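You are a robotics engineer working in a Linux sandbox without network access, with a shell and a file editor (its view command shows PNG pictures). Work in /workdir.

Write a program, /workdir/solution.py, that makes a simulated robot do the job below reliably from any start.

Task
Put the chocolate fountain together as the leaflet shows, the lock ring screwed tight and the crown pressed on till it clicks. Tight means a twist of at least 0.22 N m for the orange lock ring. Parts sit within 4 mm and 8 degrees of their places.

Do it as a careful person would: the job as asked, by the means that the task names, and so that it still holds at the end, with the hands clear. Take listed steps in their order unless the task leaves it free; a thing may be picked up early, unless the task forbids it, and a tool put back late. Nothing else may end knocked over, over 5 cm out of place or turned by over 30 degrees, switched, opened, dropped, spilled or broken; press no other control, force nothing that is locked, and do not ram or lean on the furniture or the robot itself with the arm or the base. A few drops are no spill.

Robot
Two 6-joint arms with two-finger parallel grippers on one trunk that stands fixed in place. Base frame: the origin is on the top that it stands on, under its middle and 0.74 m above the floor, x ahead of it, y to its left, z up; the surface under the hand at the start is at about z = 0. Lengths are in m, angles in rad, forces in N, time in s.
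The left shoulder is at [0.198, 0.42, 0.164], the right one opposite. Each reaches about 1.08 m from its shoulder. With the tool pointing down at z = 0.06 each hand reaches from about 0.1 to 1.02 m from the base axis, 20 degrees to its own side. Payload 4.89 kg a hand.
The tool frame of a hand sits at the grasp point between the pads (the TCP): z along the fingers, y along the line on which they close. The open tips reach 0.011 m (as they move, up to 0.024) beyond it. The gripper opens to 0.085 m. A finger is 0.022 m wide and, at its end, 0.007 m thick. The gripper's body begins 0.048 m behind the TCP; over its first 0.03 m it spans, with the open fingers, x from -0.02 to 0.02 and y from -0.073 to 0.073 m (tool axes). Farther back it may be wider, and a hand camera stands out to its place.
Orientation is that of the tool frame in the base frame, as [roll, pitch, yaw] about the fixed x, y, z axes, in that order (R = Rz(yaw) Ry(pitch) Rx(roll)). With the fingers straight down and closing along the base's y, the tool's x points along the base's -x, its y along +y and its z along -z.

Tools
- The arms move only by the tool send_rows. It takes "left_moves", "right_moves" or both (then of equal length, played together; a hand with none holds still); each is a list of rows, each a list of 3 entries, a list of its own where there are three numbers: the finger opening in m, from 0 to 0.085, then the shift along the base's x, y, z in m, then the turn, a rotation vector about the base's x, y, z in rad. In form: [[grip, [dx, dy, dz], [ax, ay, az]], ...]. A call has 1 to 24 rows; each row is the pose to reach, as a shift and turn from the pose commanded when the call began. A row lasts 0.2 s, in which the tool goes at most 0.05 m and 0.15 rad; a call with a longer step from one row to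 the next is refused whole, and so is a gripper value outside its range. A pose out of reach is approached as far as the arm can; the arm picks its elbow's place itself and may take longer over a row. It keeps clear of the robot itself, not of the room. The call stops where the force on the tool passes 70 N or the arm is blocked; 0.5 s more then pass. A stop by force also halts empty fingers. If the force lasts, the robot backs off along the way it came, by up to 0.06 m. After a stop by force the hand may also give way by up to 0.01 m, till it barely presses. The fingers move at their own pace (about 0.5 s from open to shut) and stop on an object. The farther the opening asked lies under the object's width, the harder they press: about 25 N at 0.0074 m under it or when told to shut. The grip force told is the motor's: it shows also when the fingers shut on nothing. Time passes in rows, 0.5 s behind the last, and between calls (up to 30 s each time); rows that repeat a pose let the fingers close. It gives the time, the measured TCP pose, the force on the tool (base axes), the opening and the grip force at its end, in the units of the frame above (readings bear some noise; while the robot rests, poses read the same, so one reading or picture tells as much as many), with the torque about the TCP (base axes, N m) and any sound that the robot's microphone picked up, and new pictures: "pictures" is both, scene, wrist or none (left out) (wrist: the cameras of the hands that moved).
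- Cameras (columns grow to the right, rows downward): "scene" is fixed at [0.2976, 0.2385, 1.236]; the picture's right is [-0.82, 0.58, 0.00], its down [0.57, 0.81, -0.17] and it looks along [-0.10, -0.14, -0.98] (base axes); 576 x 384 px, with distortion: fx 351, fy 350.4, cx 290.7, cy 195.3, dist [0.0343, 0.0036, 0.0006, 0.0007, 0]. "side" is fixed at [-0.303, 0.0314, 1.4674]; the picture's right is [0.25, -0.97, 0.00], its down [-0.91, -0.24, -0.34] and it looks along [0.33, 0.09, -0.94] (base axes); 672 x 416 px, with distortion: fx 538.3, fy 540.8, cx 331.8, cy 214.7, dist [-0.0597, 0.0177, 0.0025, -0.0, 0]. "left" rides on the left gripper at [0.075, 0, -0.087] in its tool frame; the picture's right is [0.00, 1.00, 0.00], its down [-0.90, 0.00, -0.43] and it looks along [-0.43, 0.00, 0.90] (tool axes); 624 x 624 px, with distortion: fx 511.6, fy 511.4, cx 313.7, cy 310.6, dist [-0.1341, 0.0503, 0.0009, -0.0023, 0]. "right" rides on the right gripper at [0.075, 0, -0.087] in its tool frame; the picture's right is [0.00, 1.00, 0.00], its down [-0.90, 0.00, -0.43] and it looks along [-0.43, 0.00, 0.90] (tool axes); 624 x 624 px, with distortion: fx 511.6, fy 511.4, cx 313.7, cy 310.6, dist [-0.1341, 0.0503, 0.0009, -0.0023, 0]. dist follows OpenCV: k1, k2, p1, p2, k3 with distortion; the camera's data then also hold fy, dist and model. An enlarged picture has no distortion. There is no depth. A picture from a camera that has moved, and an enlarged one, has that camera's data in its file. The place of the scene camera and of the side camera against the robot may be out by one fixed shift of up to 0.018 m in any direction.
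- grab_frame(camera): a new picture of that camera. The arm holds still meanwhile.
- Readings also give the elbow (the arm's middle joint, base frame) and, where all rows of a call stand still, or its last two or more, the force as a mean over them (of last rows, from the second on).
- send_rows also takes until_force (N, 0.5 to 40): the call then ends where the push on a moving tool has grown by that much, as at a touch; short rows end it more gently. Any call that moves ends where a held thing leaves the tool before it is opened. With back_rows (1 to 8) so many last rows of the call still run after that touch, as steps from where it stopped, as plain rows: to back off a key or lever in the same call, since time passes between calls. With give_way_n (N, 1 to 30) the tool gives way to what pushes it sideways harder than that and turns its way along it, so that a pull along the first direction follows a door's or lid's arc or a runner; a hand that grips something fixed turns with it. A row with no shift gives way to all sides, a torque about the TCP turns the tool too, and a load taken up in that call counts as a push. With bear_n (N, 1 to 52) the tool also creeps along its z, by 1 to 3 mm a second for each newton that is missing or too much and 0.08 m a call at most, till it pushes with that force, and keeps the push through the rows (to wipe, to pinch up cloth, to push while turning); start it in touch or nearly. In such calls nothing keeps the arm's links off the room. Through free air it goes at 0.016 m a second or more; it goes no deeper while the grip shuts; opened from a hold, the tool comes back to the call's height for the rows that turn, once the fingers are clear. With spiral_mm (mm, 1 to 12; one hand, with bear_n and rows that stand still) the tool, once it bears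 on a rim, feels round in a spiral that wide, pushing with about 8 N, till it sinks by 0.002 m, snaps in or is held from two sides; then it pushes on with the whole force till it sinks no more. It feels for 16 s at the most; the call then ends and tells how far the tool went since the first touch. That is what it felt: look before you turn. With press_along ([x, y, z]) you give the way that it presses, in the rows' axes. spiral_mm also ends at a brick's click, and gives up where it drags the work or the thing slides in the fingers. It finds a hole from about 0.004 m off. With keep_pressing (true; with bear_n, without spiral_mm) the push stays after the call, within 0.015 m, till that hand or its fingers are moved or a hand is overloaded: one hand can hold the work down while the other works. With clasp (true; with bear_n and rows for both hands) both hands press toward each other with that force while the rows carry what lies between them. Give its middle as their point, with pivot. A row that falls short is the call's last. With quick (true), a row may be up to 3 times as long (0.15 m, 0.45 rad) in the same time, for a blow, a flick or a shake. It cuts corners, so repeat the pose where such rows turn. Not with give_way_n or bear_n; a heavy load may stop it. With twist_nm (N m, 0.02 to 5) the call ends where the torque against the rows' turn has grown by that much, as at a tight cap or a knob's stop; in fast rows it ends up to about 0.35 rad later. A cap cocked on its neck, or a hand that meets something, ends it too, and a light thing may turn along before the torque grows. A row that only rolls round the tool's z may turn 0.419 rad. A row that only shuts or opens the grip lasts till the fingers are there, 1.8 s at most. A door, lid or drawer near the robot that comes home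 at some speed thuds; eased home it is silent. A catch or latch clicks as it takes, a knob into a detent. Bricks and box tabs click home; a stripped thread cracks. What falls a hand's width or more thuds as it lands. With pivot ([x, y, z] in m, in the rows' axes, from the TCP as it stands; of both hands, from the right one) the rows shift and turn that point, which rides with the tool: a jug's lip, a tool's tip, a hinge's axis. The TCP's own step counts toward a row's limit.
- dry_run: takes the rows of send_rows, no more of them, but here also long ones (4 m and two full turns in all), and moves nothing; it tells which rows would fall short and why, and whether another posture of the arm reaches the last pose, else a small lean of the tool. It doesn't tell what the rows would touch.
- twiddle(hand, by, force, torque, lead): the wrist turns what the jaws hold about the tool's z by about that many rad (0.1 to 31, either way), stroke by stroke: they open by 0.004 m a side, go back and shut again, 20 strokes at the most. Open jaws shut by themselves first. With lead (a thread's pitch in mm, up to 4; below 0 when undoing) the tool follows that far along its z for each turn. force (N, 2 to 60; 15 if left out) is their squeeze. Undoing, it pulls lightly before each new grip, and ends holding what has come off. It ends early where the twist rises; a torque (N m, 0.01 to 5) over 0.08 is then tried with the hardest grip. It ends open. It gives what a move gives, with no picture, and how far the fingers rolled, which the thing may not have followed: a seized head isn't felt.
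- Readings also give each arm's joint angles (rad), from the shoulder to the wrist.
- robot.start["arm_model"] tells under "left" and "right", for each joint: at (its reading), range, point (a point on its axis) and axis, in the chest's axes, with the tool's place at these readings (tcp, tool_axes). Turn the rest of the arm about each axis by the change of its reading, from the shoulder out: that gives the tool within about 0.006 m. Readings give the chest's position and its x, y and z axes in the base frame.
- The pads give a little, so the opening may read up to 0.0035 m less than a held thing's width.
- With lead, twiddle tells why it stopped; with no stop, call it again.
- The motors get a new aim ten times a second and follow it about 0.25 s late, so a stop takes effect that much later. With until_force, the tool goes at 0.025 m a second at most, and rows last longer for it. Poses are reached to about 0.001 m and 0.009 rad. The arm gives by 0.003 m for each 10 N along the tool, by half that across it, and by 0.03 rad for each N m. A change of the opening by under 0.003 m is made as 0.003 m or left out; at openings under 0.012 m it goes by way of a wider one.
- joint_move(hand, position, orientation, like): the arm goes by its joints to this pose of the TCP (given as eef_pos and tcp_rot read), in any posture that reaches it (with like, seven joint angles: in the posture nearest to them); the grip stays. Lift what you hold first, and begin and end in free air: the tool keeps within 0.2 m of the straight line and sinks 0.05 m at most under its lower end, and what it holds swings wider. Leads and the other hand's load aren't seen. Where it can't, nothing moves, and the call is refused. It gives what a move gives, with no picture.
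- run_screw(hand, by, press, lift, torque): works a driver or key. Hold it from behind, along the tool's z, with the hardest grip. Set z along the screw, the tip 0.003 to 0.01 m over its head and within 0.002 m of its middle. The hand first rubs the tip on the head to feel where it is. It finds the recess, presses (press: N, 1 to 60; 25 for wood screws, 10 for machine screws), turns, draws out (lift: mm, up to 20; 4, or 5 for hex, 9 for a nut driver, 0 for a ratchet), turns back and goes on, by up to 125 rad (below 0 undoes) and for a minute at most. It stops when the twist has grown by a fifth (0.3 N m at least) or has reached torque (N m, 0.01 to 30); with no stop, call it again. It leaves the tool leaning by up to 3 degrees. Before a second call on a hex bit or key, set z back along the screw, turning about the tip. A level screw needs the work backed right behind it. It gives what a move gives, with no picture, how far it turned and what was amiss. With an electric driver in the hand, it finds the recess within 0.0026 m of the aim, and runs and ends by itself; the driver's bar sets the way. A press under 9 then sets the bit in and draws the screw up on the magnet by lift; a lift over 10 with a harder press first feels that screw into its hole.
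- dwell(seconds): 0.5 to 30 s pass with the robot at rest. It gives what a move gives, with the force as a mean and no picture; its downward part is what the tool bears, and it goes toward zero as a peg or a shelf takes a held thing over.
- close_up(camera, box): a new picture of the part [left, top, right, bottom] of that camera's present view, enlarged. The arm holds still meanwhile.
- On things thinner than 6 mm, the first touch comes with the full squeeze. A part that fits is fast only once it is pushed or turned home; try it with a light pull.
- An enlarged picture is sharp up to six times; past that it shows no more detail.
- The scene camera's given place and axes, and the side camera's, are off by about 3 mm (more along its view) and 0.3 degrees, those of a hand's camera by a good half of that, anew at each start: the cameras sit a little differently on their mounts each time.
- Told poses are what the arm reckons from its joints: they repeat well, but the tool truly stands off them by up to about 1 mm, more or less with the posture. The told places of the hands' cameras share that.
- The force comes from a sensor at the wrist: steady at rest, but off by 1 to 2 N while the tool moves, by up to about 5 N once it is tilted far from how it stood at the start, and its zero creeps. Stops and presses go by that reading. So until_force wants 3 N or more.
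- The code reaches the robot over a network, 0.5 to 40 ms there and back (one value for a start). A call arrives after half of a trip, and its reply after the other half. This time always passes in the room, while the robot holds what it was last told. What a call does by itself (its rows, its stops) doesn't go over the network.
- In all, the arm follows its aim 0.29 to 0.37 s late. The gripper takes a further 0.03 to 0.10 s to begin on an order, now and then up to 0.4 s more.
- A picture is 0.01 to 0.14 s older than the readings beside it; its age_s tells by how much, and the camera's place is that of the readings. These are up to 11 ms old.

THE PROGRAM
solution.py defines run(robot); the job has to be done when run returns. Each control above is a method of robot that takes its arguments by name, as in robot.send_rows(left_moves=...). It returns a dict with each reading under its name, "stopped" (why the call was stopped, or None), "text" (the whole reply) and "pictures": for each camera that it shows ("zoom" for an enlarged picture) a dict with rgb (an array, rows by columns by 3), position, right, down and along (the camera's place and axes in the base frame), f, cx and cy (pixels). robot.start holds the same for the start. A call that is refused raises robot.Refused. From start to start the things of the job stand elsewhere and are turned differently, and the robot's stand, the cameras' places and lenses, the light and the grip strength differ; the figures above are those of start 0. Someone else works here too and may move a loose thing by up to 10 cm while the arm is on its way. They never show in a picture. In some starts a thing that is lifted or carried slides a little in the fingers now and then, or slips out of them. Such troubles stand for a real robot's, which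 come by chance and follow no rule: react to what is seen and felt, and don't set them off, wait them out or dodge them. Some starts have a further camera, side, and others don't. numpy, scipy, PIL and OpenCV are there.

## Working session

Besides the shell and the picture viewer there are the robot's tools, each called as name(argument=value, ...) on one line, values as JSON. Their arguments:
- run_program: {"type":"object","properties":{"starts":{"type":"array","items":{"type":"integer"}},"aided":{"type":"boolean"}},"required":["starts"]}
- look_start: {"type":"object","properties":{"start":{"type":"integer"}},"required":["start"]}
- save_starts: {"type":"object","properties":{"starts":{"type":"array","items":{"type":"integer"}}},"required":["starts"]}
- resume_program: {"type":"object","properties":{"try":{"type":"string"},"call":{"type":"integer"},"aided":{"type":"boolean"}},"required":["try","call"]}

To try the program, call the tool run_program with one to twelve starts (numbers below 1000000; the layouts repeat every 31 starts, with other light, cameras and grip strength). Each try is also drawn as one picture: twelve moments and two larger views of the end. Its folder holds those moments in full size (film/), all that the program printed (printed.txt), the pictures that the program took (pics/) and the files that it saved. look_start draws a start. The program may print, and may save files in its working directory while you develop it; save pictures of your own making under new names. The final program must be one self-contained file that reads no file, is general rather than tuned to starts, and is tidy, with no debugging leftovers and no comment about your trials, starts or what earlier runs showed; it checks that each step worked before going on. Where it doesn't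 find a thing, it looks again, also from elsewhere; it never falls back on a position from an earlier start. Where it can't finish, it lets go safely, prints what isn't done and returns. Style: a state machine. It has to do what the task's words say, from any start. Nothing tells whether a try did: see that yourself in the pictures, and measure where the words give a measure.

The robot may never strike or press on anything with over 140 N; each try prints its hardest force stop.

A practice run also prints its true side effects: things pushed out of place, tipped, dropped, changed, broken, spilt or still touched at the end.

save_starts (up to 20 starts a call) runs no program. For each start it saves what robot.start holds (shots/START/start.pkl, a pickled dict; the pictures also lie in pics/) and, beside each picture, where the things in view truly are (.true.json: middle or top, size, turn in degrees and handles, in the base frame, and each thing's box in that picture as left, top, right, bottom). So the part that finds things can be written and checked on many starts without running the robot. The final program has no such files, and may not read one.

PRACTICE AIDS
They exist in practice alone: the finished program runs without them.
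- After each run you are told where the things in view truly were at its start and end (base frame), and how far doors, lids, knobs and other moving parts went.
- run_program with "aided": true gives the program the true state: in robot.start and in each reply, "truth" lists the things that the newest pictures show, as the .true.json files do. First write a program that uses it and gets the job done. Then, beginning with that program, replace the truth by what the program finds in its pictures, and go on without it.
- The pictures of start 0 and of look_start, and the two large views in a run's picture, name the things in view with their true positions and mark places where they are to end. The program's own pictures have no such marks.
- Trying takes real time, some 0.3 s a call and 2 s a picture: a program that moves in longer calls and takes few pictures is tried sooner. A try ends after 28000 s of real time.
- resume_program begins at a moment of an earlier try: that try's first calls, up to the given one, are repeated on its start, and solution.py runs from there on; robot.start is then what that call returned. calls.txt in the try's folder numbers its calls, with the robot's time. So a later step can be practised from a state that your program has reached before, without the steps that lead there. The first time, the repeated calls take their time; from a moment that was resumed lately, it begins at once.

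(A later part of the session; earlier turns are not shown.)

run_program(starts=[643,644,645,646,647,648,649,650,620,630,621,633])

```text
start 643: the program ran to its end; ended at 624 s after 215 calls; force stops 0; side effects: none; picture: runs/044_start643/film.png
truly, at the start (base frame, m): fountain base middle [0.285, 0.125, 0.046], turned -90.0 degrees; fountain basin middle [0.265, 0.342, 0.016], turned -97.0 degrees; white auger middle [0.432, -0.071, 0.082], turned -83.0 degrees; fountain column middle [0.532, 0.065, 0.071], turned -81.0 degrees; large tier middle [0.268, -0.049, 0.018], turned -86.0 degrees; medium tier middle [0.459, -0.206, 0.017], turned 54.0 degrees; small tier middle [0.255, -0.254, 0.015], turned 140.0 degrees; orange lock ring middle [0.15, 0.55, 0.007], turned 79.0 degrees; purple crown middle [0.462, 0.237, 0.012], turned 112.0 degrees; leaflet middle [0.672, 0.126, 0.133], turned -91.0 degrees; milk pan middle [0.68, -0.41, 0.049], turned -90.0 degrees; drying block middle [0.428, -0.035, 0.015], turned -83.0 degrees
truly, at the end (base frame, m): fountain base middle [0.285, 0.126, 0.046], turned -90.0 degrees; fountain basin middle [0.285, 0.126, 0.071], turned -143.0 degrees; white auger middle [0.285, 0.126, 0.134], turned -73.0 degrees; fountain column middle [0.285, 0.126, 0.143], turned -100.0 degrees; large tier middle [0.285, 0.126, 0.121], turned -69.0 degrees; medium tier middle [0.285, 0.126, 0.155], turned 71.0 degrees; small tier middle [0.285, 0.126, 0.184], turned -175.0 degrees; orange lock ring middle [0.285, 0.126, 0.084], turned -42.0 degrees; purple crown middle [0.285, 0.126, 0.216], turned 106.0 degrees
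basin: fitted, +0.0 mm from its seat, leaning by 0.1 degrees
lock ring: screwed tight with 0.37 N m, -1.0 mm from its seat, leaning by 0.8 degrees
auger: fitted, +1.5 mm from its seat, leaning by 0.9 degrees
column: fitted, +0.2 mm from its seat, leaning by 0.4 degrees
large tier: it is not where it was
large tier: fitted, +0.0 mm from its seat, leaning by 0.3 degrees
medium tier: fitted, +0.4 mm from its seat, leaning by 0.5 degrees
small tier: fitted, +0.9 mm from its seat, leaning by 0.4 degrees
crown: clicked home, +0.8 mm from its seat, leaning by 0.2 degrees
The fountain is put together.

start 644: the program ran to its end; ended at 595 s after 205 calls; force stops 0; side effects: none; picture: runs/044_start644/film.png
truly, at the start (base frame, m): fountain base middle [0.343, 0.022, 0.046], turned -92.0 degrees; fountain basin middle [0.376, 0.241, 0.016], turned 149.0 degrees; white auger middle [0.502, -0.209, 0.082], turned -73.0 degrees; fountain column middle [0.468, 0.07, 0.071], turned 84.0 degrees; large tier middle [0.339, -0.16, 0.018], turned -108.0 degrees; medium tier middle [0.334, -0.374, 0.017], turned -17.0 degrees; small tier middle [0.047, -0.253, 0.015], turned 50.0 degrees; orange lock ring middle [0.318, 0.406, 0.007], turned 95.0 degrees; purple crown middle [0.245, 0.405, 0.012], turned 59.0 degrees; leaflet middle [0.652, -0.028, 0.133], turned -90.0 degrees; drying block middle [0.492, -0.174, 0.015], turned -73.0 degrees; milk pan middle [0.68, -0.51, 0.049], turned -90.0 degrees
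truly, at the end (base frame, m): fountain base middle [0.343, 0.021, 0.046], turned -92.0 degrees; fountain basin middle [0.343, 0.021, 0.071], turned 116.0 degrees; white auger middle [0.343, 0.021, 0.134], turned -44.0 degrees; fountain column middle [0.343, 0.021, 0.143], turned 85.0 degrees; large tier middle [0.343, 0.021, 0.121], turned -93.0 degrees; medium tier middle [0.343, 0.021, 0.154], turned 42.0 degrees; small tier middle [0.343, 0.021, 0.184], turned 35.0 degrees; orange lock ring middle [0.343, 0.021, 0.084], turned 71.0 degrees; purple crown middle [0.343, 0.021, 0.216], turned -16.0 degrees
basin: the fingers met something on their way down
basin: it is not where it was
basin: fitted, +0.1 mm from its seat, leaning by 0.1 degrees
lock ring: screwed tight with 0.40 N m, -0.8 mm from its seat, leaning by 0.8 degrees
auger: fitted, +1.9 mm from its seat, leaning by 0.2 degrees
column: fitted, -0.1 mm from its seat, leaning by 0.2 degrees
large tier: fitted, +0.9 mm from its seat, leaning by 0.5 degrees
medium tier: fitted, +0.6 mm from its seat, leaning by 0.5 degrees
small tier: fitted, +0.9 mm from its seat, leaning by 0.6 degrees
crown: clicked home, +0.2 mm from its seat, leaning by 0.1 degrees
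The fountain is put together.

start 645: the program ran to its end; ended at 565 s after 200 calls; force stops 0; side effects: none; picture: runs/044_start645/film.png
truly, at the start (base frame, m): fountain base middle [0.31, 0.128, 0.046], turned 80.0 degrees; fountain basin middle [0.288, 0.344, 0.016], turned -166.0 degrees; white auger middle [0.507, -0.035, 0.082], turned -63.0 degrees; fountain column middle [0.474, -0.114, 0.071], turned 3.0 degrees; large tier middle [0.234, -0.104, 0.018], turned 5.0 degrees; medium tier middle [0.372, -0.325, 0.017], turned 67.0 degrees; small tier middle [0.105, -0.256, 0.015], turned -155.0 degrees; orange lock ring middle [0.133, 0.231, 0.007], turned 7.0 degrees; purple crown middle [0.514, 0.442, 0.012], turned 59.0 degrees; drying block middle [0.49, -0.003, 0.015], turned -63.0 degrees; milk pan middle [0.68, -0.41, 0.049], turned -90.0 degrees; leaflet middle [0.708, 0.058, 0.133], turned -90.0 degrees
truly, at the end (base frame, m): fountain base middle [0.309, 0.128, 0.046], turned 80.0 degrees; fountain basin middle [0.309, 0.128, 0.071], turned 149.0 degrees; white auger middle [0.309, 0.128, 0.134], turned -62.0 degrees; fountain column middle [0.309, 0.128, 0.143], turned 18.0 degrees; large tier middle [0.309, 0.128, 0.121], turned 20.0 degrees; medium tier middle [0.309, 0.129, 0.155], turned 97.0 degrees; small tier middle [0.309, 0.128, 0.184], turned 176.0 degrees; orange lock ring middle [0.309, 0.128, 0.084], turned -1.0 degrees; purple crown middle [0.309, 0.128, 0.216], turned 15.0 degrees
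basin: fitted, -0.3 mm from its seat, leaning by 0.1 degrees
lock ring: screwed tight with 0.38 N m, -0.8 mm from its seat, leaning by 0.6 degrees
auger: fitted, +1.3 mm from its seat, leaning by 0.2 degrees
column: fitted, -0.0 mm from its seat, leaning by 0.2 degrees
large tier: fitted, +0.2 mm from its seat, leaning by 0.2 degrees
medium tier: fitted, +0.4 mm from its seat, leaning by 0.7 degrees
small tier: fitted, +0.2 mm from its seat, leaning by 0.5 degrees
crown: clicked home, +0.3 mm from its seat, leaning by 0.2 degrees
The fountain is put together.

start 646: the program ran to its end; ended at 570 s after 208 calls; force stops 0; side effects: none; picture: runs/044_start646/film.png
truly, at the start (base frame, m): fountain base middle [0.232, 0.149, 0.046], turned -97.0 degrees; fountain basin middle [0.313, 0.461, 0.016], turned 92.0 degrees; white auger middle [0.351, -0.087, 0.082], turned -94.0 degrees; fountain column middle [0.391, 0.257, 0.071], turned -60.0 degrees; large tier middle [0.173, -0.024, 0.018], turned 179.0 degrees; medium tier middle [0.389, -0.234, 0.017], turned -32.0 degrees; small tier middle [0.219, -0.228, 0.015], turned 175.0 degrees; orange lock ring middle [0.11, 0.294, 0.007], turned -132.0 degrees; purple crown middle [0.481, 0.02, 0.012], turned 166.0 degrees; milk pan middle [0.63, -0.36, 0.049], turned -90.0 degrees; leaflet middle [0.652, 0.153, 0.133], turned -86.0 degrees; drying block middle [0.353, -0.051, 0.015], turned -94.0 degrees
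truly, at the end (base frame, m): fountain base middle [0.232, 0.15, 0.046], turned -97.0 degrees; fountain basin middle [0.232, 0.15, 0.071], turned 17.0 degrees; white auger middle [0.232, 0.15, 0.134], turned -77.0 degrees; fountain column middle [0.232, 0.15, 0.143], turned -90.0 degrees; large tier middle [0.232, 0.15, 0.121], turned -166.0 degrees; medium tier middle [0.232, 0.15, 0.154], turned -17.0 degrees; small tier middle [0.232, 0.15, 0.184], turned -169.0 degrees; orange lock ring middle [0.232, 0.15, 0.084], turned -138.0 degrees; purple crown middle [0.232, 0.15, 0.216], turned -137.0 degrees
basin: fitted, +0.3 mm from its seat, leaning by 0.1 degrees
lock ring: screwed tight with 0.35 N m, -0.3 mm from its seat, leaning by 0.7 degrees
auger: fitted, +1.1 mm from its seat, leaning by 0.8 degrees
column: fitted, -0.1 mm from its seat, leaning by 0.1 degrees
large tier: fitted, +0.8 mm from its seat, leaning by 0.6 degrees
medium tier: fitted, +0.6 mm from its seat, leaning by 0.3 degrees
small tier: fitted, +1.4 mm from its seat, leaning by 0.3 degrees
crown: the right arm was stopped: stopped in row 7 (right hand): the held thing left the tool; the commanded pose is now the measured one
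crown: clicked home, +1.1 mm from its seat, leaning by 0.1 degrees
The fountain is put together.

start 647: the program ran to its end; ended at 587 s after 205 calls; force stops 0; side effects: none; picture: runs/044_start647/film.png
truly, at the start (base frame, m): fountain base middle [0.26, 0.131, 0.046], turned -102.0 degrees; fountain basin middle [0.226, 0.336, 0.016], turned 88.0 degrees; white auger middle [0.472, -0.009, 0.082], turned -84.0 degrees; fountain column middle [0.361, 0.324, 0.071], turned -41.0 degrees; large tier middle [0.26, -0.081, 0.018], turned 177.0 degrees; medium tier middle [0.367, -0.255, 0.017], turned 173.0 degrees; small tier middle [0.125, -0.245, 0.015], turned 110.0 degrees; orange lock ring middle [0.13, 0.537, 0.007], turned 26.0 degrees; purple crown middle [0.421, 0.486, 0.012], turned -5.0 degrees; leaflet middle [0.629, 0.008, 0.133], turned -89.0 degrees; drying block middle [0.469, 0.027, 0.015], turned -84.0 degrees; milk pan middle [0.68, -0.41, 0.049], turned -90.0 degrees
truly, at the end (base frame, m): fountain base middle [0.259, 0.132, 0.046], turned -102.0 degrees; fountain basin middle [0.258, 0.132, 0.071], turned 48.0 degrees; white auger middle [0.259, 0.131, 0.134], turned -83.0 degrees; fountain column middle [0.259, 0.131, 0.143], turned -86.0 degrees; large tier middle [0.259, 0.131, 0.121], turned -168.0 degrees; medium tier middle [0.259, 0.131, 0.154], turned -174.0 degrees; small tier middle [0.259, 0.131, 0.184], turned 73.0 degrees; orange lock ring middle [0.259, 0.132, 0.084], turned -116.0 degrees; purple crown middle [0.259, 0.131, 0.216], turned -66.0 degrees
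basin: fitted, -0.0 mm from its seat, leaning by 0.1 degrees
lock ring: it stuck 8 mm above its seat
lock ring: screwed tight with 0.35 N m, +0.2 mm from its seat, leaning by 0.7 degrees
auger: fitted, +0.7 mm from its seat, leaning by 4.6 degrees
column: fitted, +0.3 mm from its seat, leaning by 0.3 degrees
large tier: fitted, +0.5 mm from its seat, leaning by 0.1 degrees
medium tier: fitted, +0.7 mm from its seat, leaning by 1.0 degrees
small tier: fitted, +1.3 mm from its seat, leaning by 0.4 degrees
crown: clicked home, +0.3 mm from its seat, leaning by 0.0 degrees
The fountain is put together.

start 648: the program ran to its end; ended at 560 s after 200 calls; force stops 0; side effects: none; picture: runs/044_start648/film.png
truly, at the start (base frame, m): fountain base middle [0.372, 0.188, 0.046], turned 110.0 degrees; fountain basin middle [0.248, 0.51, 0.016], turned 94.0 degrees; white auger middle [0.431, -0.108, 0.082], turned -88.0 degrees; fountain column middle [0.525, -0.005, 0.071], turned 39.0 degrees; large tier middle [0.246, -0.025, 0.018], turned -119.0 degrees; medium tier middle [0.445, -0.244, 0.017], turned 131.0 degrees; small tier middle [0.224, -0.183, 0.015], turned -176.0 degrees; orange lock ring middle [0.202, 0.246, 0.007], turned -165.0 degrees; purple crown middle [0.515, 0.299, 0.012], turned -46.0 degrees; leaflet middle [0.691, 0.21, 0.133], turned -84.0 degrees; milk pan middle [0.68, -0.41, 0.049], turned -90.0 degrees; drying block middle [0.429, -0.072, 0.015], turned -88.0 degrees
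truly, at the end (base frame, m): fountain base middle [0.371, 0.188, 0.046], turned 108.0 degrees; fountain basin middle [0.372, 0.188, 0.071], turned 14.0 degrees; white auger middle [0.371, 0.188, 0.134], turned -58.0 degrees; fountain column middle [0.371, 0.188, 0.143], turned 50.0 degrees; large tier middle [0.371, 0.188, 0.121], turned -89.0 degrees; medium tier middle [0.371, 0.188, 0.154], turned 161.0 degrees; small tier middle [0.371, 0.188, 0.184], turned -146.0 degrees; orange lock ring middle [0.371, 0.188, 0.084], turned -175.0 degrees; purple crown middle [0.371, 0.188, 0.216], turned -61.0 degrees
basin: fitted, +0.7 mm from its seat, leaning by 0.1 degrees
lock ring: screwed tight with 0.36 N m, -0.2 mm from its seat, leaning by 0.7 degrees
auger: fitted, +0.4 mm from its seat, leaning by 5.2 degrees
column: fitted, +0.3 mm from its seat, leaning by 0.1 degrees
large tier: fitted, +1.2 mm from its seat, leaning by 0.4 degrees
medium tier: fitted, +1.0 mm from its seat, leaning by 0.9 degrees
small tier: fitted, +0.2 mm from its seat, leaning by 0.5 degrees
crown: clicked home, +0.8 mm from its seat, leaning by 0.5 degrees
The fountain is put together.

start 649: the program ran to its end; ended at 964 s after 331 calls; force stops 0; side effects: none; picture: runs/044_start649/film.png
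truly, at the start (base frame, m): fountain base middle [0.074, 0.172, 0.046], turned 99.0 degrees; fountain basin middle [0.33, 0.457, 0.016], turned 70.0 degrees; white auger middle [0.41, -0.114, 0.082], turned -76.0 degrees; fountain column middle [0.344, 0.062, 0.071], turned 128.0 degrees; large tier middle [0.176, -0.054, 0.018], turned 50.0 degrees; medium tier middle [0.362, -0.259, 0.017], turned 176.0 degrees; small tier middle [0.185, -0.296, 0.015], turned -132.0 degrees; orange lock ring middle [0.149, 0.511, 0.007], turned -171.0 degrees; purple crown middle [0.453, 0.25, 0.012], turned 168.0 degrees; leaflet middle [0.647, 0.204, 0.133], turned -94.0 degrees; milk pan middle [0.63, -0.41, 0.049], turned -90.0 degrees; drying block middle [0.401, -0.079, 0.015], turned -76.0 degrees
truly, at the end (base frame, m): fountain base middle [0.074, 0.171, 0.046], turned 98.0 degrees; fountain basin middle [0.074, 0.171, 0.071], turned -55.0 degrees; white auger middle [0.074, 0.171, 0.134], turned -15.0 degrees; fountain column middle [0.074, 0.171, 0.143], turned 163.0 degrees; large tier middle [0.074, 0.171, 0.121], turned 49.0 degrees; medium tier middle [0.074, 0.171, 0.154], turned -154.0 degrees; small tier middle [0.074, 0.171, 0.184], turned 123.0 degrees; orange lock ring middle [0.074, 0.171, 0.084], turned 57.0 degrees; purple crown middle [0.074, 0.171, 0.216], turned 124.0 degrees; milk pan middle [0.63, -0.41, 0.049], turned -90.0 degrees
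lock ring: the left arm fell short of its aim
basin: the right arm finds no way
basin: fitted, -0.2 mm from its seat, leaning by 0.2 degrees
lock ring: it stuck 7 mm above its seat
lock ring: screwed tight with 0.39 N m, -0.3 mm from its seat, leaning by 0.9 degrees
auger: fitted, +0.1 mm from its seat, leaning by 0.3 degrees
column: fitted, -0.1 mm from its seat, leaning by 0.3 degrees
large tier: fitted, +0.4 mm from its seat, leaning by 0.6 degrees
medium tier: fitted, -0.1 mm from its seat, leaning by 0.9 degrees
small tier: fitted, +0.8 mm from its seat, leaning by 0.5 degrees
crown: the right arm was stopped: stopped in row 6 (right hand): the held thing left the tool; the commanded pose is now the measured one
crown: the right arm was stopped: stopped in row 3 (right hand): the held thing left the tool; the commanded pose is now the measured one
crown: the right arm was stopped: stopped in row 8 (right hand): the held thing left the tool; the commanded pose is now the measured one
crown: the right arm was stopped: stopped in row 7 (right hand): the held thing left the tool; the commanded pose is now the measured one
crown: clicked home, +0.3 mm from its seat, leaning by 0.2 degrees
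The fountain is put together.

start 650: the program ran to its end; ended at 522 s after 183 calls; force stops 0; side effects: none; picture: runs/044_start650/film.png
truly, at the start (base frame, m): fountain base middle [0.343, 0.207, 0.046], turned -93.0 degrees; fountain basin middle [0.306, 0.449, 0.016], turned -120.0 degrees; white auger middle [0.45, -0.041, 0.082], turned -114.0 degrees; fountain column middle [0.512, 0.232, 0.071], turned 4.0 degrees; large tier middle [0.246, 0.033, 0.018], turned 165.0 degrees; medium tier middle [0.472, -0.199, 0.017], turned 88.0 degrees; small tier middle [0.288, -0.173, 0.015], turned -148.0 degrees; orange lock ring middle [0.46, 0.691, 0.007], turned 40.0 degrees; purple crown middle [0.491, 0.4, 0.012], turned -129.0 degrees; leaflet middle [0.678, 0.247, 0.133], turned -81.0 degrees; drying block middle [0.465, -0.008, 0.015], turned -114.0 degrees; milk pan middle [0.68, -0.31, 0.049], turned -90.0 degrees
truly, at the end (base frame, m): fountain base middle [0.342, 0.208, 0.046], turned -94.0 degrees; fountain basin middle [0.342, 0.207, 0.071], turned 179.0 degrees; white auger middle [0.342, 0.207, 0.134], turned -99.0 degrees; fountain column middle [0.342, 0.207, 0.143], turned -11.0 degrees; large tier middle [0.342, 0.207, 0.121], turned -166.0 degrees; medium tier middle [0.342, 0.207, 0.154], turned 119.0 degrees; small tier middle [0.342, 0.207, 0.184], turned -103.0 degrees; orange lock ring middle [0.342, 0.208, 0.084], turned -31.0 degrees; purple crown middle [0.342, 0.207, 0.216], turned -159.0 degrees
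basin: fitted, -0.1 mm from its seat, leaning by 0.2 degrees
lock ring: screwed tight with 0.42 N m, -0.4 mm from its seat, leaning by 0.8 degrees
auger: fitted, +0.0 mm from its seat, leaning by 5.8 degrees
column: fitted, +0.1 mm from its seat, leaning by 0.0 degrees
large tier: fitted, +0.7 mm from its seat, leaning by 0.2 degrees
medium tier: fitted, +0.5 mm from its seat, leaning by 0.7 degrees
small tier: fitted, +0.8 mm from its seat, leaning by 1.1 degrees
crown: clicked home, +0.8 mm from its seat, leaning by 0.4 degrees
The fountain is put together.

start 620: the program ran to its end; ended at 606 s after 209 calls; force stops 0; side effects: none; picture: runs/044_start620/film.png
truly, at the start (base frame, m): fountain base middle [0.235, 0.164, 0.046], turned -180.0 degrees; fountain basin middle [0.268, 0.378, 0.016], turned 175.0 degrees; white auger middle [0.413, 0.008, 0.082], turned -92.0 degrees; fountain column middle [0.028, -0.128, 0.071], turned -30.0 degrees; large tier middle [0.229, -0.026, 0.018], turned -128.0 degrees; medium tier middle [0.409, -0.196, 0.017], turned 70.0 degrees; small tier middle [0.137, -0.248, 0.015], turned 88.0 degrees; orange lock ring middle [0.087, 0.572, 0.007], turned 134.0 degrees; purple crown middle [0.339, 0.544, 0.012], turned -138.0 degrees; drying block middle [0.415, 0.044, 0.015], turned -92.0 degrees; leaflet middle [0.636, 0.15, 0.133], turned -86.0 degrees
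truly, at the end (base frame, m): fountain base middle [0.235, 0.164, 0.046], turned 176.0 degrees; fountain basin middle [0.235, 0.164, 0.071], turned 126.0 degrees; white auger middle [0.235, 0.164, 0.134], turned -92.0 degrees; fountain column middle [0.235, 0.165, 0.143], turned 29.0 degrees; large tier middle [0.235, 0.165, 0.121], turned -113.0 degrees; medium tier middle [0.235, 0.165, 0.155], turned 85.0 degrees; small tier middle [0.235, 0.165, 0.184], turned 28.0 degrees; orange lock ring middle [0.235, 0.164, 0.084], turned -10.0 degrees; purple crown middle [0.235, 0.165, 0.216], turned 148.0 degrees; milk pan middle [0.63, -0.41, 0.049], turned -90.0 degrees
basin: fitted, -0.1 mm from its seat, leaning by 0.0 degrees
lock ring: screwed tight with 0.37 N m, -0.9 mm from its seat, leaning by 0.6 degrees
auger: fitted, -0.4 mm from its seat, leaning by 0.3 degrees
column: fitted, -0.5 mm from its seat, leaning by 0.1 degrees
large tier: fitted, +0.2 mm from its seat, leaning by 0.8 degrees
medium tier: fitted, +0.4 mm from its seat, leaning by 0.7 degrees
small tier: fitted, -0.2 mm from its seat, leaning by 0.5 degrees
crown: clicked home, -0.3 mm from its seat, leaning by 0.1 degrees
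The fountain is put together.

start 630: the program ran to its end; ended at 614 s after 230 calls; force stops 0; side effects: none; picture: runs/044_start630/film.png
truly, at the start (base frame, m): fountain base middle [0.234, 0.23, 0.046], turned 83.0 degrees; fountain basin middle [0.403, 0.582, 0.016], turned -167.0 degrees; white auger middle [0.413, -0.029, 0.082], turned -114.0 degrees; fountain column middle [0.307, 0.387, 0.071], turned -100.0 degrees; large tier middle [0.282, 0.02, 0.018], turned 3.0 degrees; medium tier middle [0.411, -0.186, 0.017], turned -129.0 degrees; small tier middle [0.22, -0.211, 0.015], turned -159.0 degrees; orange lock ring middle [0.231, 0.608, 0.007], turned 116.0 degrees; purple crown middle [0.426, 0.266, 0.012], turned -32.0 degrees; leaflet middle [0.629, 0.126, 0.133], turned -87.0 degrees; drying block middle [0.427, 0.004, 0.015], turned -114.0 degrees; milk pan middle [0.68, -0.31, 0.049], turned -90.0 degrees
truly, at the end (base frame, m): fountain base middle [0.233, 0.23, 0.046], turned 84.0 degrees; fountain basin middle [0.232, 0.23, 0.071], turned 130.0 degrees; white auger middle [0.233, 0.23, 0.134], turned -82.0 degrees; fountain column middle [0.233, 0.23, 0.143], turned -146.0 degrees; large tier middle [0.233, 0.23, 0.121], turned 19.0 degrees; medium tier middle [0.233, 0.23, 0.154], turned -99.0 degrees; small tier middle [0.233, 0.23, 0.184], turned -114.0 degrees; orange lock ring middle [0.233, 0.23, 0.084], turned 5.0 degrees; purple crown middle [0.233, 0.23, 0.216], turned -18.0 degrees
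basin: it is not where it was
basin: fitted, +0.1 mm from its seat, leaning by 0.2 degrees
lock ring: screwed tight with 0.40 N m, +1.3 mm from its seat, leaning by 0.2 degrees
auger: fitted, +2.1 mm from its seat, leaning by 0.7 degrees
column: fitted, +0.1 mm from its seat, leaning by 0.2 degrees
large tier: fitted, +0.6 mm from its seat, leaning by 0.3 degrees
medium tier: fitted, +0.5 mm from its seat, leaning by 0.4 degrees
small tier: fitted, +1.1 mm from its seat, leaning by 0.1 degrees
crown: clicked home, +0.3 mm from its seat, leaning by 0.2 degrees
The fountain is put together.

start 621: the program ran to its end; ended at 693 s after 249 calls; force stops 0; side effects: none; picture: runs/044_start621/film.png
truly, at the start (base frame, m): fountain base middle [0.238, 0.095, 0.046], turned 60.0 degrees; fountain basin middle [0.344, 0.343, 0.016], turned 153.0 degrees; white auger middle [0.479, -0.062, 0.082], turned -86.0 degrees; fountain column middle [0.259, -0.238, 0.071], turned 139.0 degrees; large tier middle [0.213, -0.122, 0.018], turned -91.0 degrees; medium tier middle [0.365, -0.346, 0.017], turned 174.0 degrees; small tier middle [0.062, -0.275, 0.015], turned -16.0 degrees; orange lock ring middle [0.198, 0.55, 0.007], turned 44.0 degrees; purple crown middle [0.078, 0.235, 0.012], turned 20.0 degrees; leaflet middle [0.643, 0.143, 0.133], turned -95.0 degrees; milk pan middle [0.63, -0.46, 0.049], turned -90.0 degrees; drying block middle [0.476, -0.026, 0.015], turned -86.0 degrees
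truly, at the end (base frame, m): fountain base middle [0.237, 0.096, 0.046], turned 60.0 degrees; fountain basin middle [0.237, 0.095, 0.071], turned 108.0 degrees; white auger middle [0.236, 0.096, 0.134], turned -88.0 degrees; fountain column middle [0.236, 0.096, 0.143], turned -176.0 degrees; large tier middle [0.236, 0.095, 0.121], turned -90.0 degrees; medium tier middle [0.236, 0.096, 0.155], turned -124.0 degrees; small tier middle [0.236, 0.096, 0.184], turned -46.0 degrees; orange lock ring middle [0.237, 0.096, 0.084], turned -85.0 degrees; purple crown middle [0.236, 0.096, 0.216], turned 61.0 degrees
basin: fitted, +0.2 mm from its seat, leaning by 0.1 degrees
lock ring: screwed tight with 0.43 N m, -0.3 mm from its seat, leaning by 0.5 degrees
auger: fitted, +0.3 mm from its seat, leaning by 6.4 degrees
column: fitted, +0.8 mm from its seat, leaning by 0.1 degrees
large tier: fitted, +0.6 mm from its seat, leaning by 0.4 degrees
medium tier: the right arm was stopped: stopped in row 6 (right hand): the held thing left the tool; the commanded pose is now the measured one
medium tier: the right arm was stopped: stopped in row 7 (right hand): the held thing left the tool; the commanded pose is now the measured one
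medium tier: fitted, +1.0 mm from its seat, leaning by 0.6 degrees
small tier: fitted, +1.6 mm from its seat, leaning by 0.7 degrees
crown: it is not where it was
crown: clicked home, +0.5 mm from its seat, leaning by 0.2 degrees
The fountain is put together.

start 633: the program ran to its end; ended at 622 s after 208 calls; force stops 0; side effects: none; picture: runs/044_start633/film.png
truly, at the start (base frame, m): fountain base middle [0.3, 0.128, 0.046], turned 105.0 degrees; fountain basin middle [0.264, 0.531, 0.016], turned -9.0 degrees; white auger middle [0.54, 0.023, 0.082], turned -53.0 degrees; fountain column middle [0.279, 0.306, 0.071], turned -85.0 degrees; large tier middle [0.229, -0.103, 0.018], turned 96.0 degrees; medium tier middle [0.494, -0.271, 0.017], turned -127.0 degrees; small tier middle [0.144, -0.264, 0.015], turned 99.0 degrees; orange lock ring middle [0.122, 0.259, 0.007], turned 116.0 degrees; purple crown middle [0.474, 0.203, 0.012], turned 154.0 degrees; leaflet middle [0.698, 0.025, 0.133], turned -90.0 degrees; milk pan middle [0.68, -0.41, 0.049], turned -90.0 degrees; drying block middle [0.519, 0.052, 0.015], turned -53.0 degrees
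truly, at the end (base frame, m): fountain base middle [0.299, 0.128, 0.046], turned 105.0 degrees; fountain basin middle [0.299, 0.128, 0.071], turned -85.0 degrees; white auger middle [0.299, 0.128, 0.134], turned -52.0 degrees; fountain column middle [0.299, 0.128, 0.143], turned -115.0 degrees; large tier middle [0.299, 0.128, 0.121], turned 111.0 degrees; medium tier middle [0.299, 0.128, 0.154], turned -112.0 degrees; small tier middle [0.299, 0.128, 0.184], turned 113.0 degrees; orange lock ring middle [0.299, 0.128, 0.084], turned 123.0 degrees; purple crown middle [0.299, 0.128, 0.216], turned 153.0 degrees
basin: fitted, +0.1 mm from its seat, leaning by 0.1 degrees
lock ring: screwed tight with 0.37 N m, -0.2 mm from its seat, leaning by 0.7 degrees
auger: fitted, -0.2 mm from its seat, leaning by 6.0 degrees
column: fitted, +0.3 mm from its seat, leaning by 0.1 degrees
large tier: fitted, +0.5 mm from its seat, leaning by 0.3 degrees
medium tier: fitted, +0.5 mm from its seat, leaning by 0.3 degrees
small tier: fitted, +1.0 mm from its seat, leaning by 0.7 degrees
crown: clicked home, +1.0 mm from its seat, leaning by 0.6 degrees
The fountain is put together.
```

```bash
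cd /workdir; ls runs/044_start649 runs/044_start649/pics | head -20; head -3 runs/044_start649/calls.txt | cut -c1-300; grep -n "left the tool" runs/044_start649/calls.txt runs/044_start621/calls.txt runs/044_start646/calls.txt | cut -c1-300
```

```text
runs/044_start649:
calls.txt
film
film.png
pics
printed.txt
solution.py

runs/044_start649/pics:
000_left.json
000_left.png
000_right.json
000_right.png
000_scene.json
000_scene.png
000_side.json
000_side.png
005_right.json
005_right.png
009_left.json
1 3.8 s send_rows
2 7.2 s send_rows
3 11.6 s send_rows
```

View /workdir/runs/044_start649/film.png

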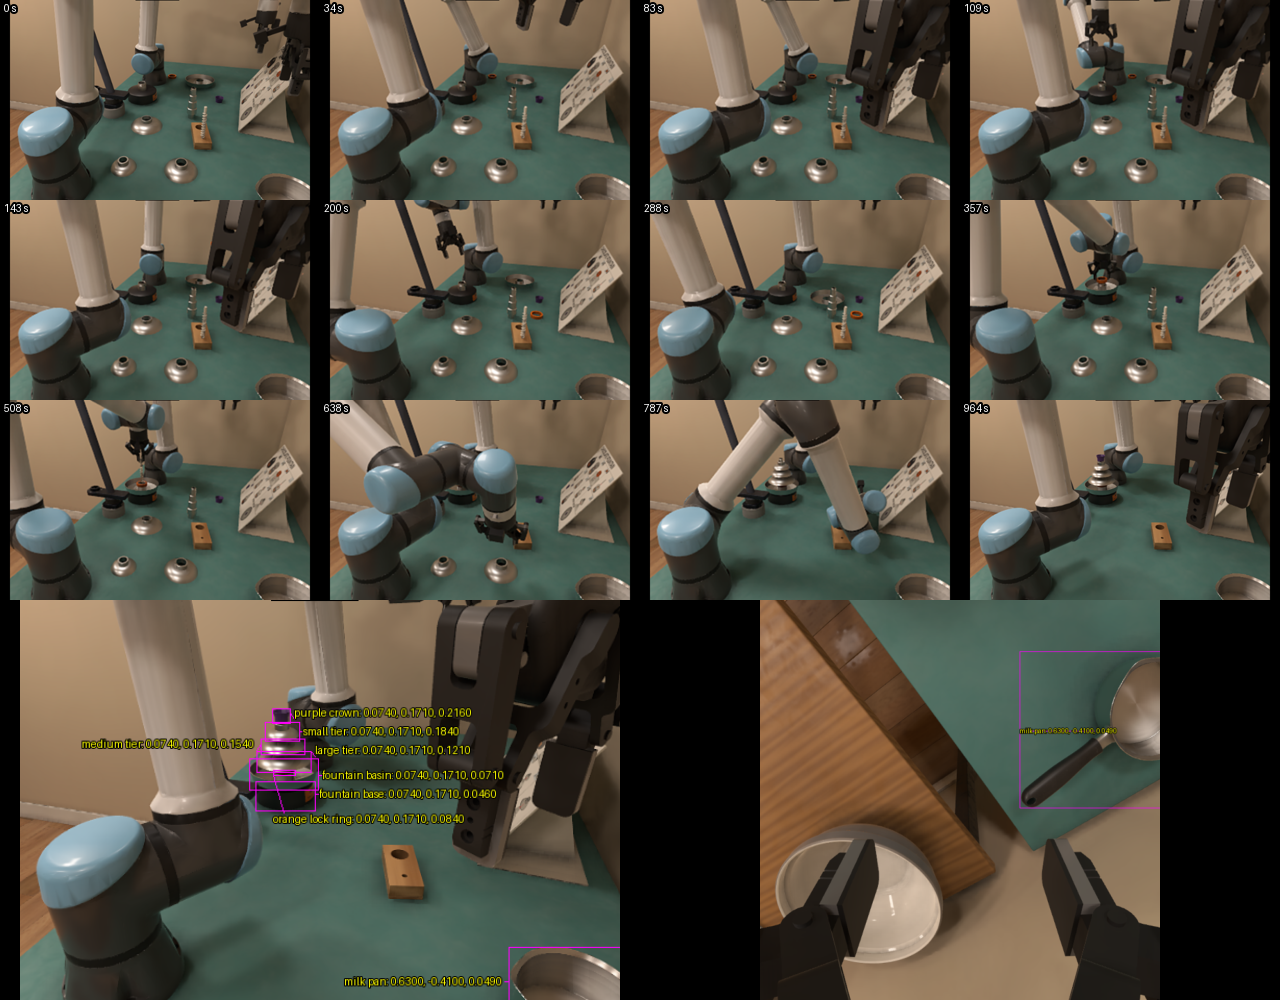

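```bash
cd /workdir; ls runs/044_start649/pics | grep png | tail -24 | tr '\n' ' '; echo; tail -n 88 runs/044_start649/calls.txt | awk '{printf "%s:%s ",$1,$2}'; cat mont.py; python3 - <<'EOF'
import glob,cv2,numpy as np,json
fs=sorted(glob.glob('runs/044_start649/pics/*.png'))[-24:]
ims=[]
for f in fs:
    im=cv2.resize(cv2.imread(f),(260,260),interpolation=cv2.INTER_AREA); cv2.putText(im,f.split('/')[-1][:-4],(3,14),0,.5,(0,255,255)); ims.append(im)
cv2.imwrite('m.png',np.vstack([np.hstack(ims[i:i+6]) for i in range(0,24,6)]))
EOF
```

```text
274_right.png 277_right.png 285_right.png 287_right.png 290_right.png 293_right.png 301_right.png 303_right.png 305_right.png 308_right.png 318_right.png 320_right.png 323_right.png 326_right.png 333_right.png 341_right.png 344_right.png 350_right.png 352_right.png 355_right.png 358_right.png 363_right.png 370_right.png 372_right.png 
244:763.9 245:766.6 246:767.5 247:770.7 248:771.5 249:777.2 250:781.1 251:782.0 252:783.9 253:786.3 254:787.2 255:788.8 256:790.9 257:791.8 258:793.3 259:795.3 260:799.7 261:800.6 262:803.7 263:804.5 264:811.2 265:812.1 266:814.0 267:816.4 268:817.3 269:818.7 270:820.8 271:822.4 272:824.6 273:826.0 274:829.5 275:832.7 276:838.2 277:839.0 278:842.8 279:843.7 280:850.4 281:854.6 282:855.5 283:857.4 284:859.8 285:860.6 286:862.1 287:864.2 288:865.8 289:869.8 290:873.7 291:874.5 292:876.5 293:879.1 294:881.6 295:882.9 296:884.8 297:891.7 298:896.5 299:897.4 300:899.4 301:901.8 302:902.7 303:904.4 304:906.0 305:907.4 306:909.5 307:913.7 308:914.5 309:918.1 310:919.0 311:923.7 312:924.6 313:926.5 314:929.0 315:929.9 316:932.0 317:934.0 318:935.7 319:939.2 320:940.0 321:942.1 322:944.0 323:946.6 324:948.3 325:950.2 326:952.1 327:952.9 328:955.2 329:956.1 330:960.2 331:963.6 import cv2,sys,numpy as np
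def montage(files,out,cols,w=None,labels=None):
    ims=[]
    for i,f in enumerate(files):
        im=cv2.imread(f) if isinstance(f,str) else f.copy()
        if w: im=cv2.resize(im,(w,int(im.shape[0]*w/im.shape[1])),interpolation=cv2.INTER_AREA if w<im.shape[1] else cv2.INTER_CUBIC)
        if labels: cv2.putText(im,str(labels[i]),(4,16),0,.55,(0,255,255),2)
        ims.append(im)
    H=max(i.shape[0] for i in ims);W=max(i.shape[1] for i in ims)
    rows=(len(ims)+cols-1)//cols
    o=np.zeros((rows*H,cols*W,3),np.uint8)
    for k,im in enumerate(ims): o[k//cols*H:k//cols*H+im.shape[0],k%cols*W:k%cols*W+im.shape[1]]=im
    cv2.imwrite(out,o)
if __name__=='__main__':
    out,cols,w=sys.argv[1],int(sys.argv[2]),int(sys.argv[3])
    fs=sys.argv[4:]
    montage(fs,out,cols,w,[f.split('/')[-1][:-4] for f in fs])
```

View /workdir/m.png

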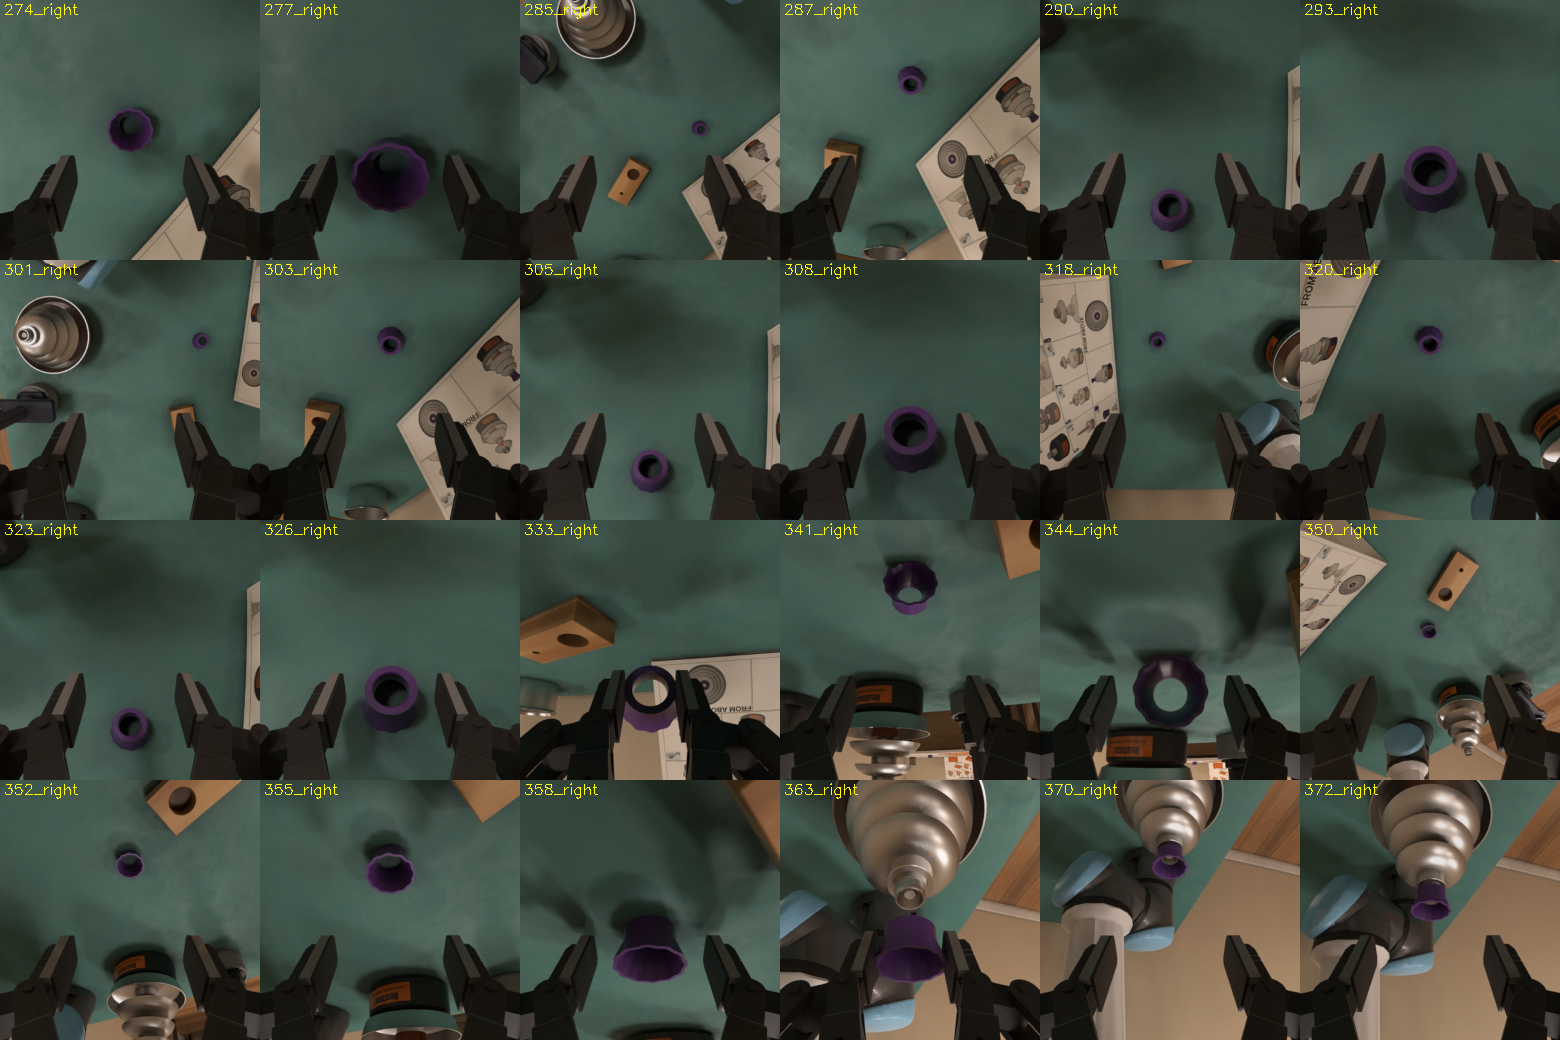

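```bash
cd /workdir; cmp solution.py snap/final_044.py && echo same
```

```text
same
```

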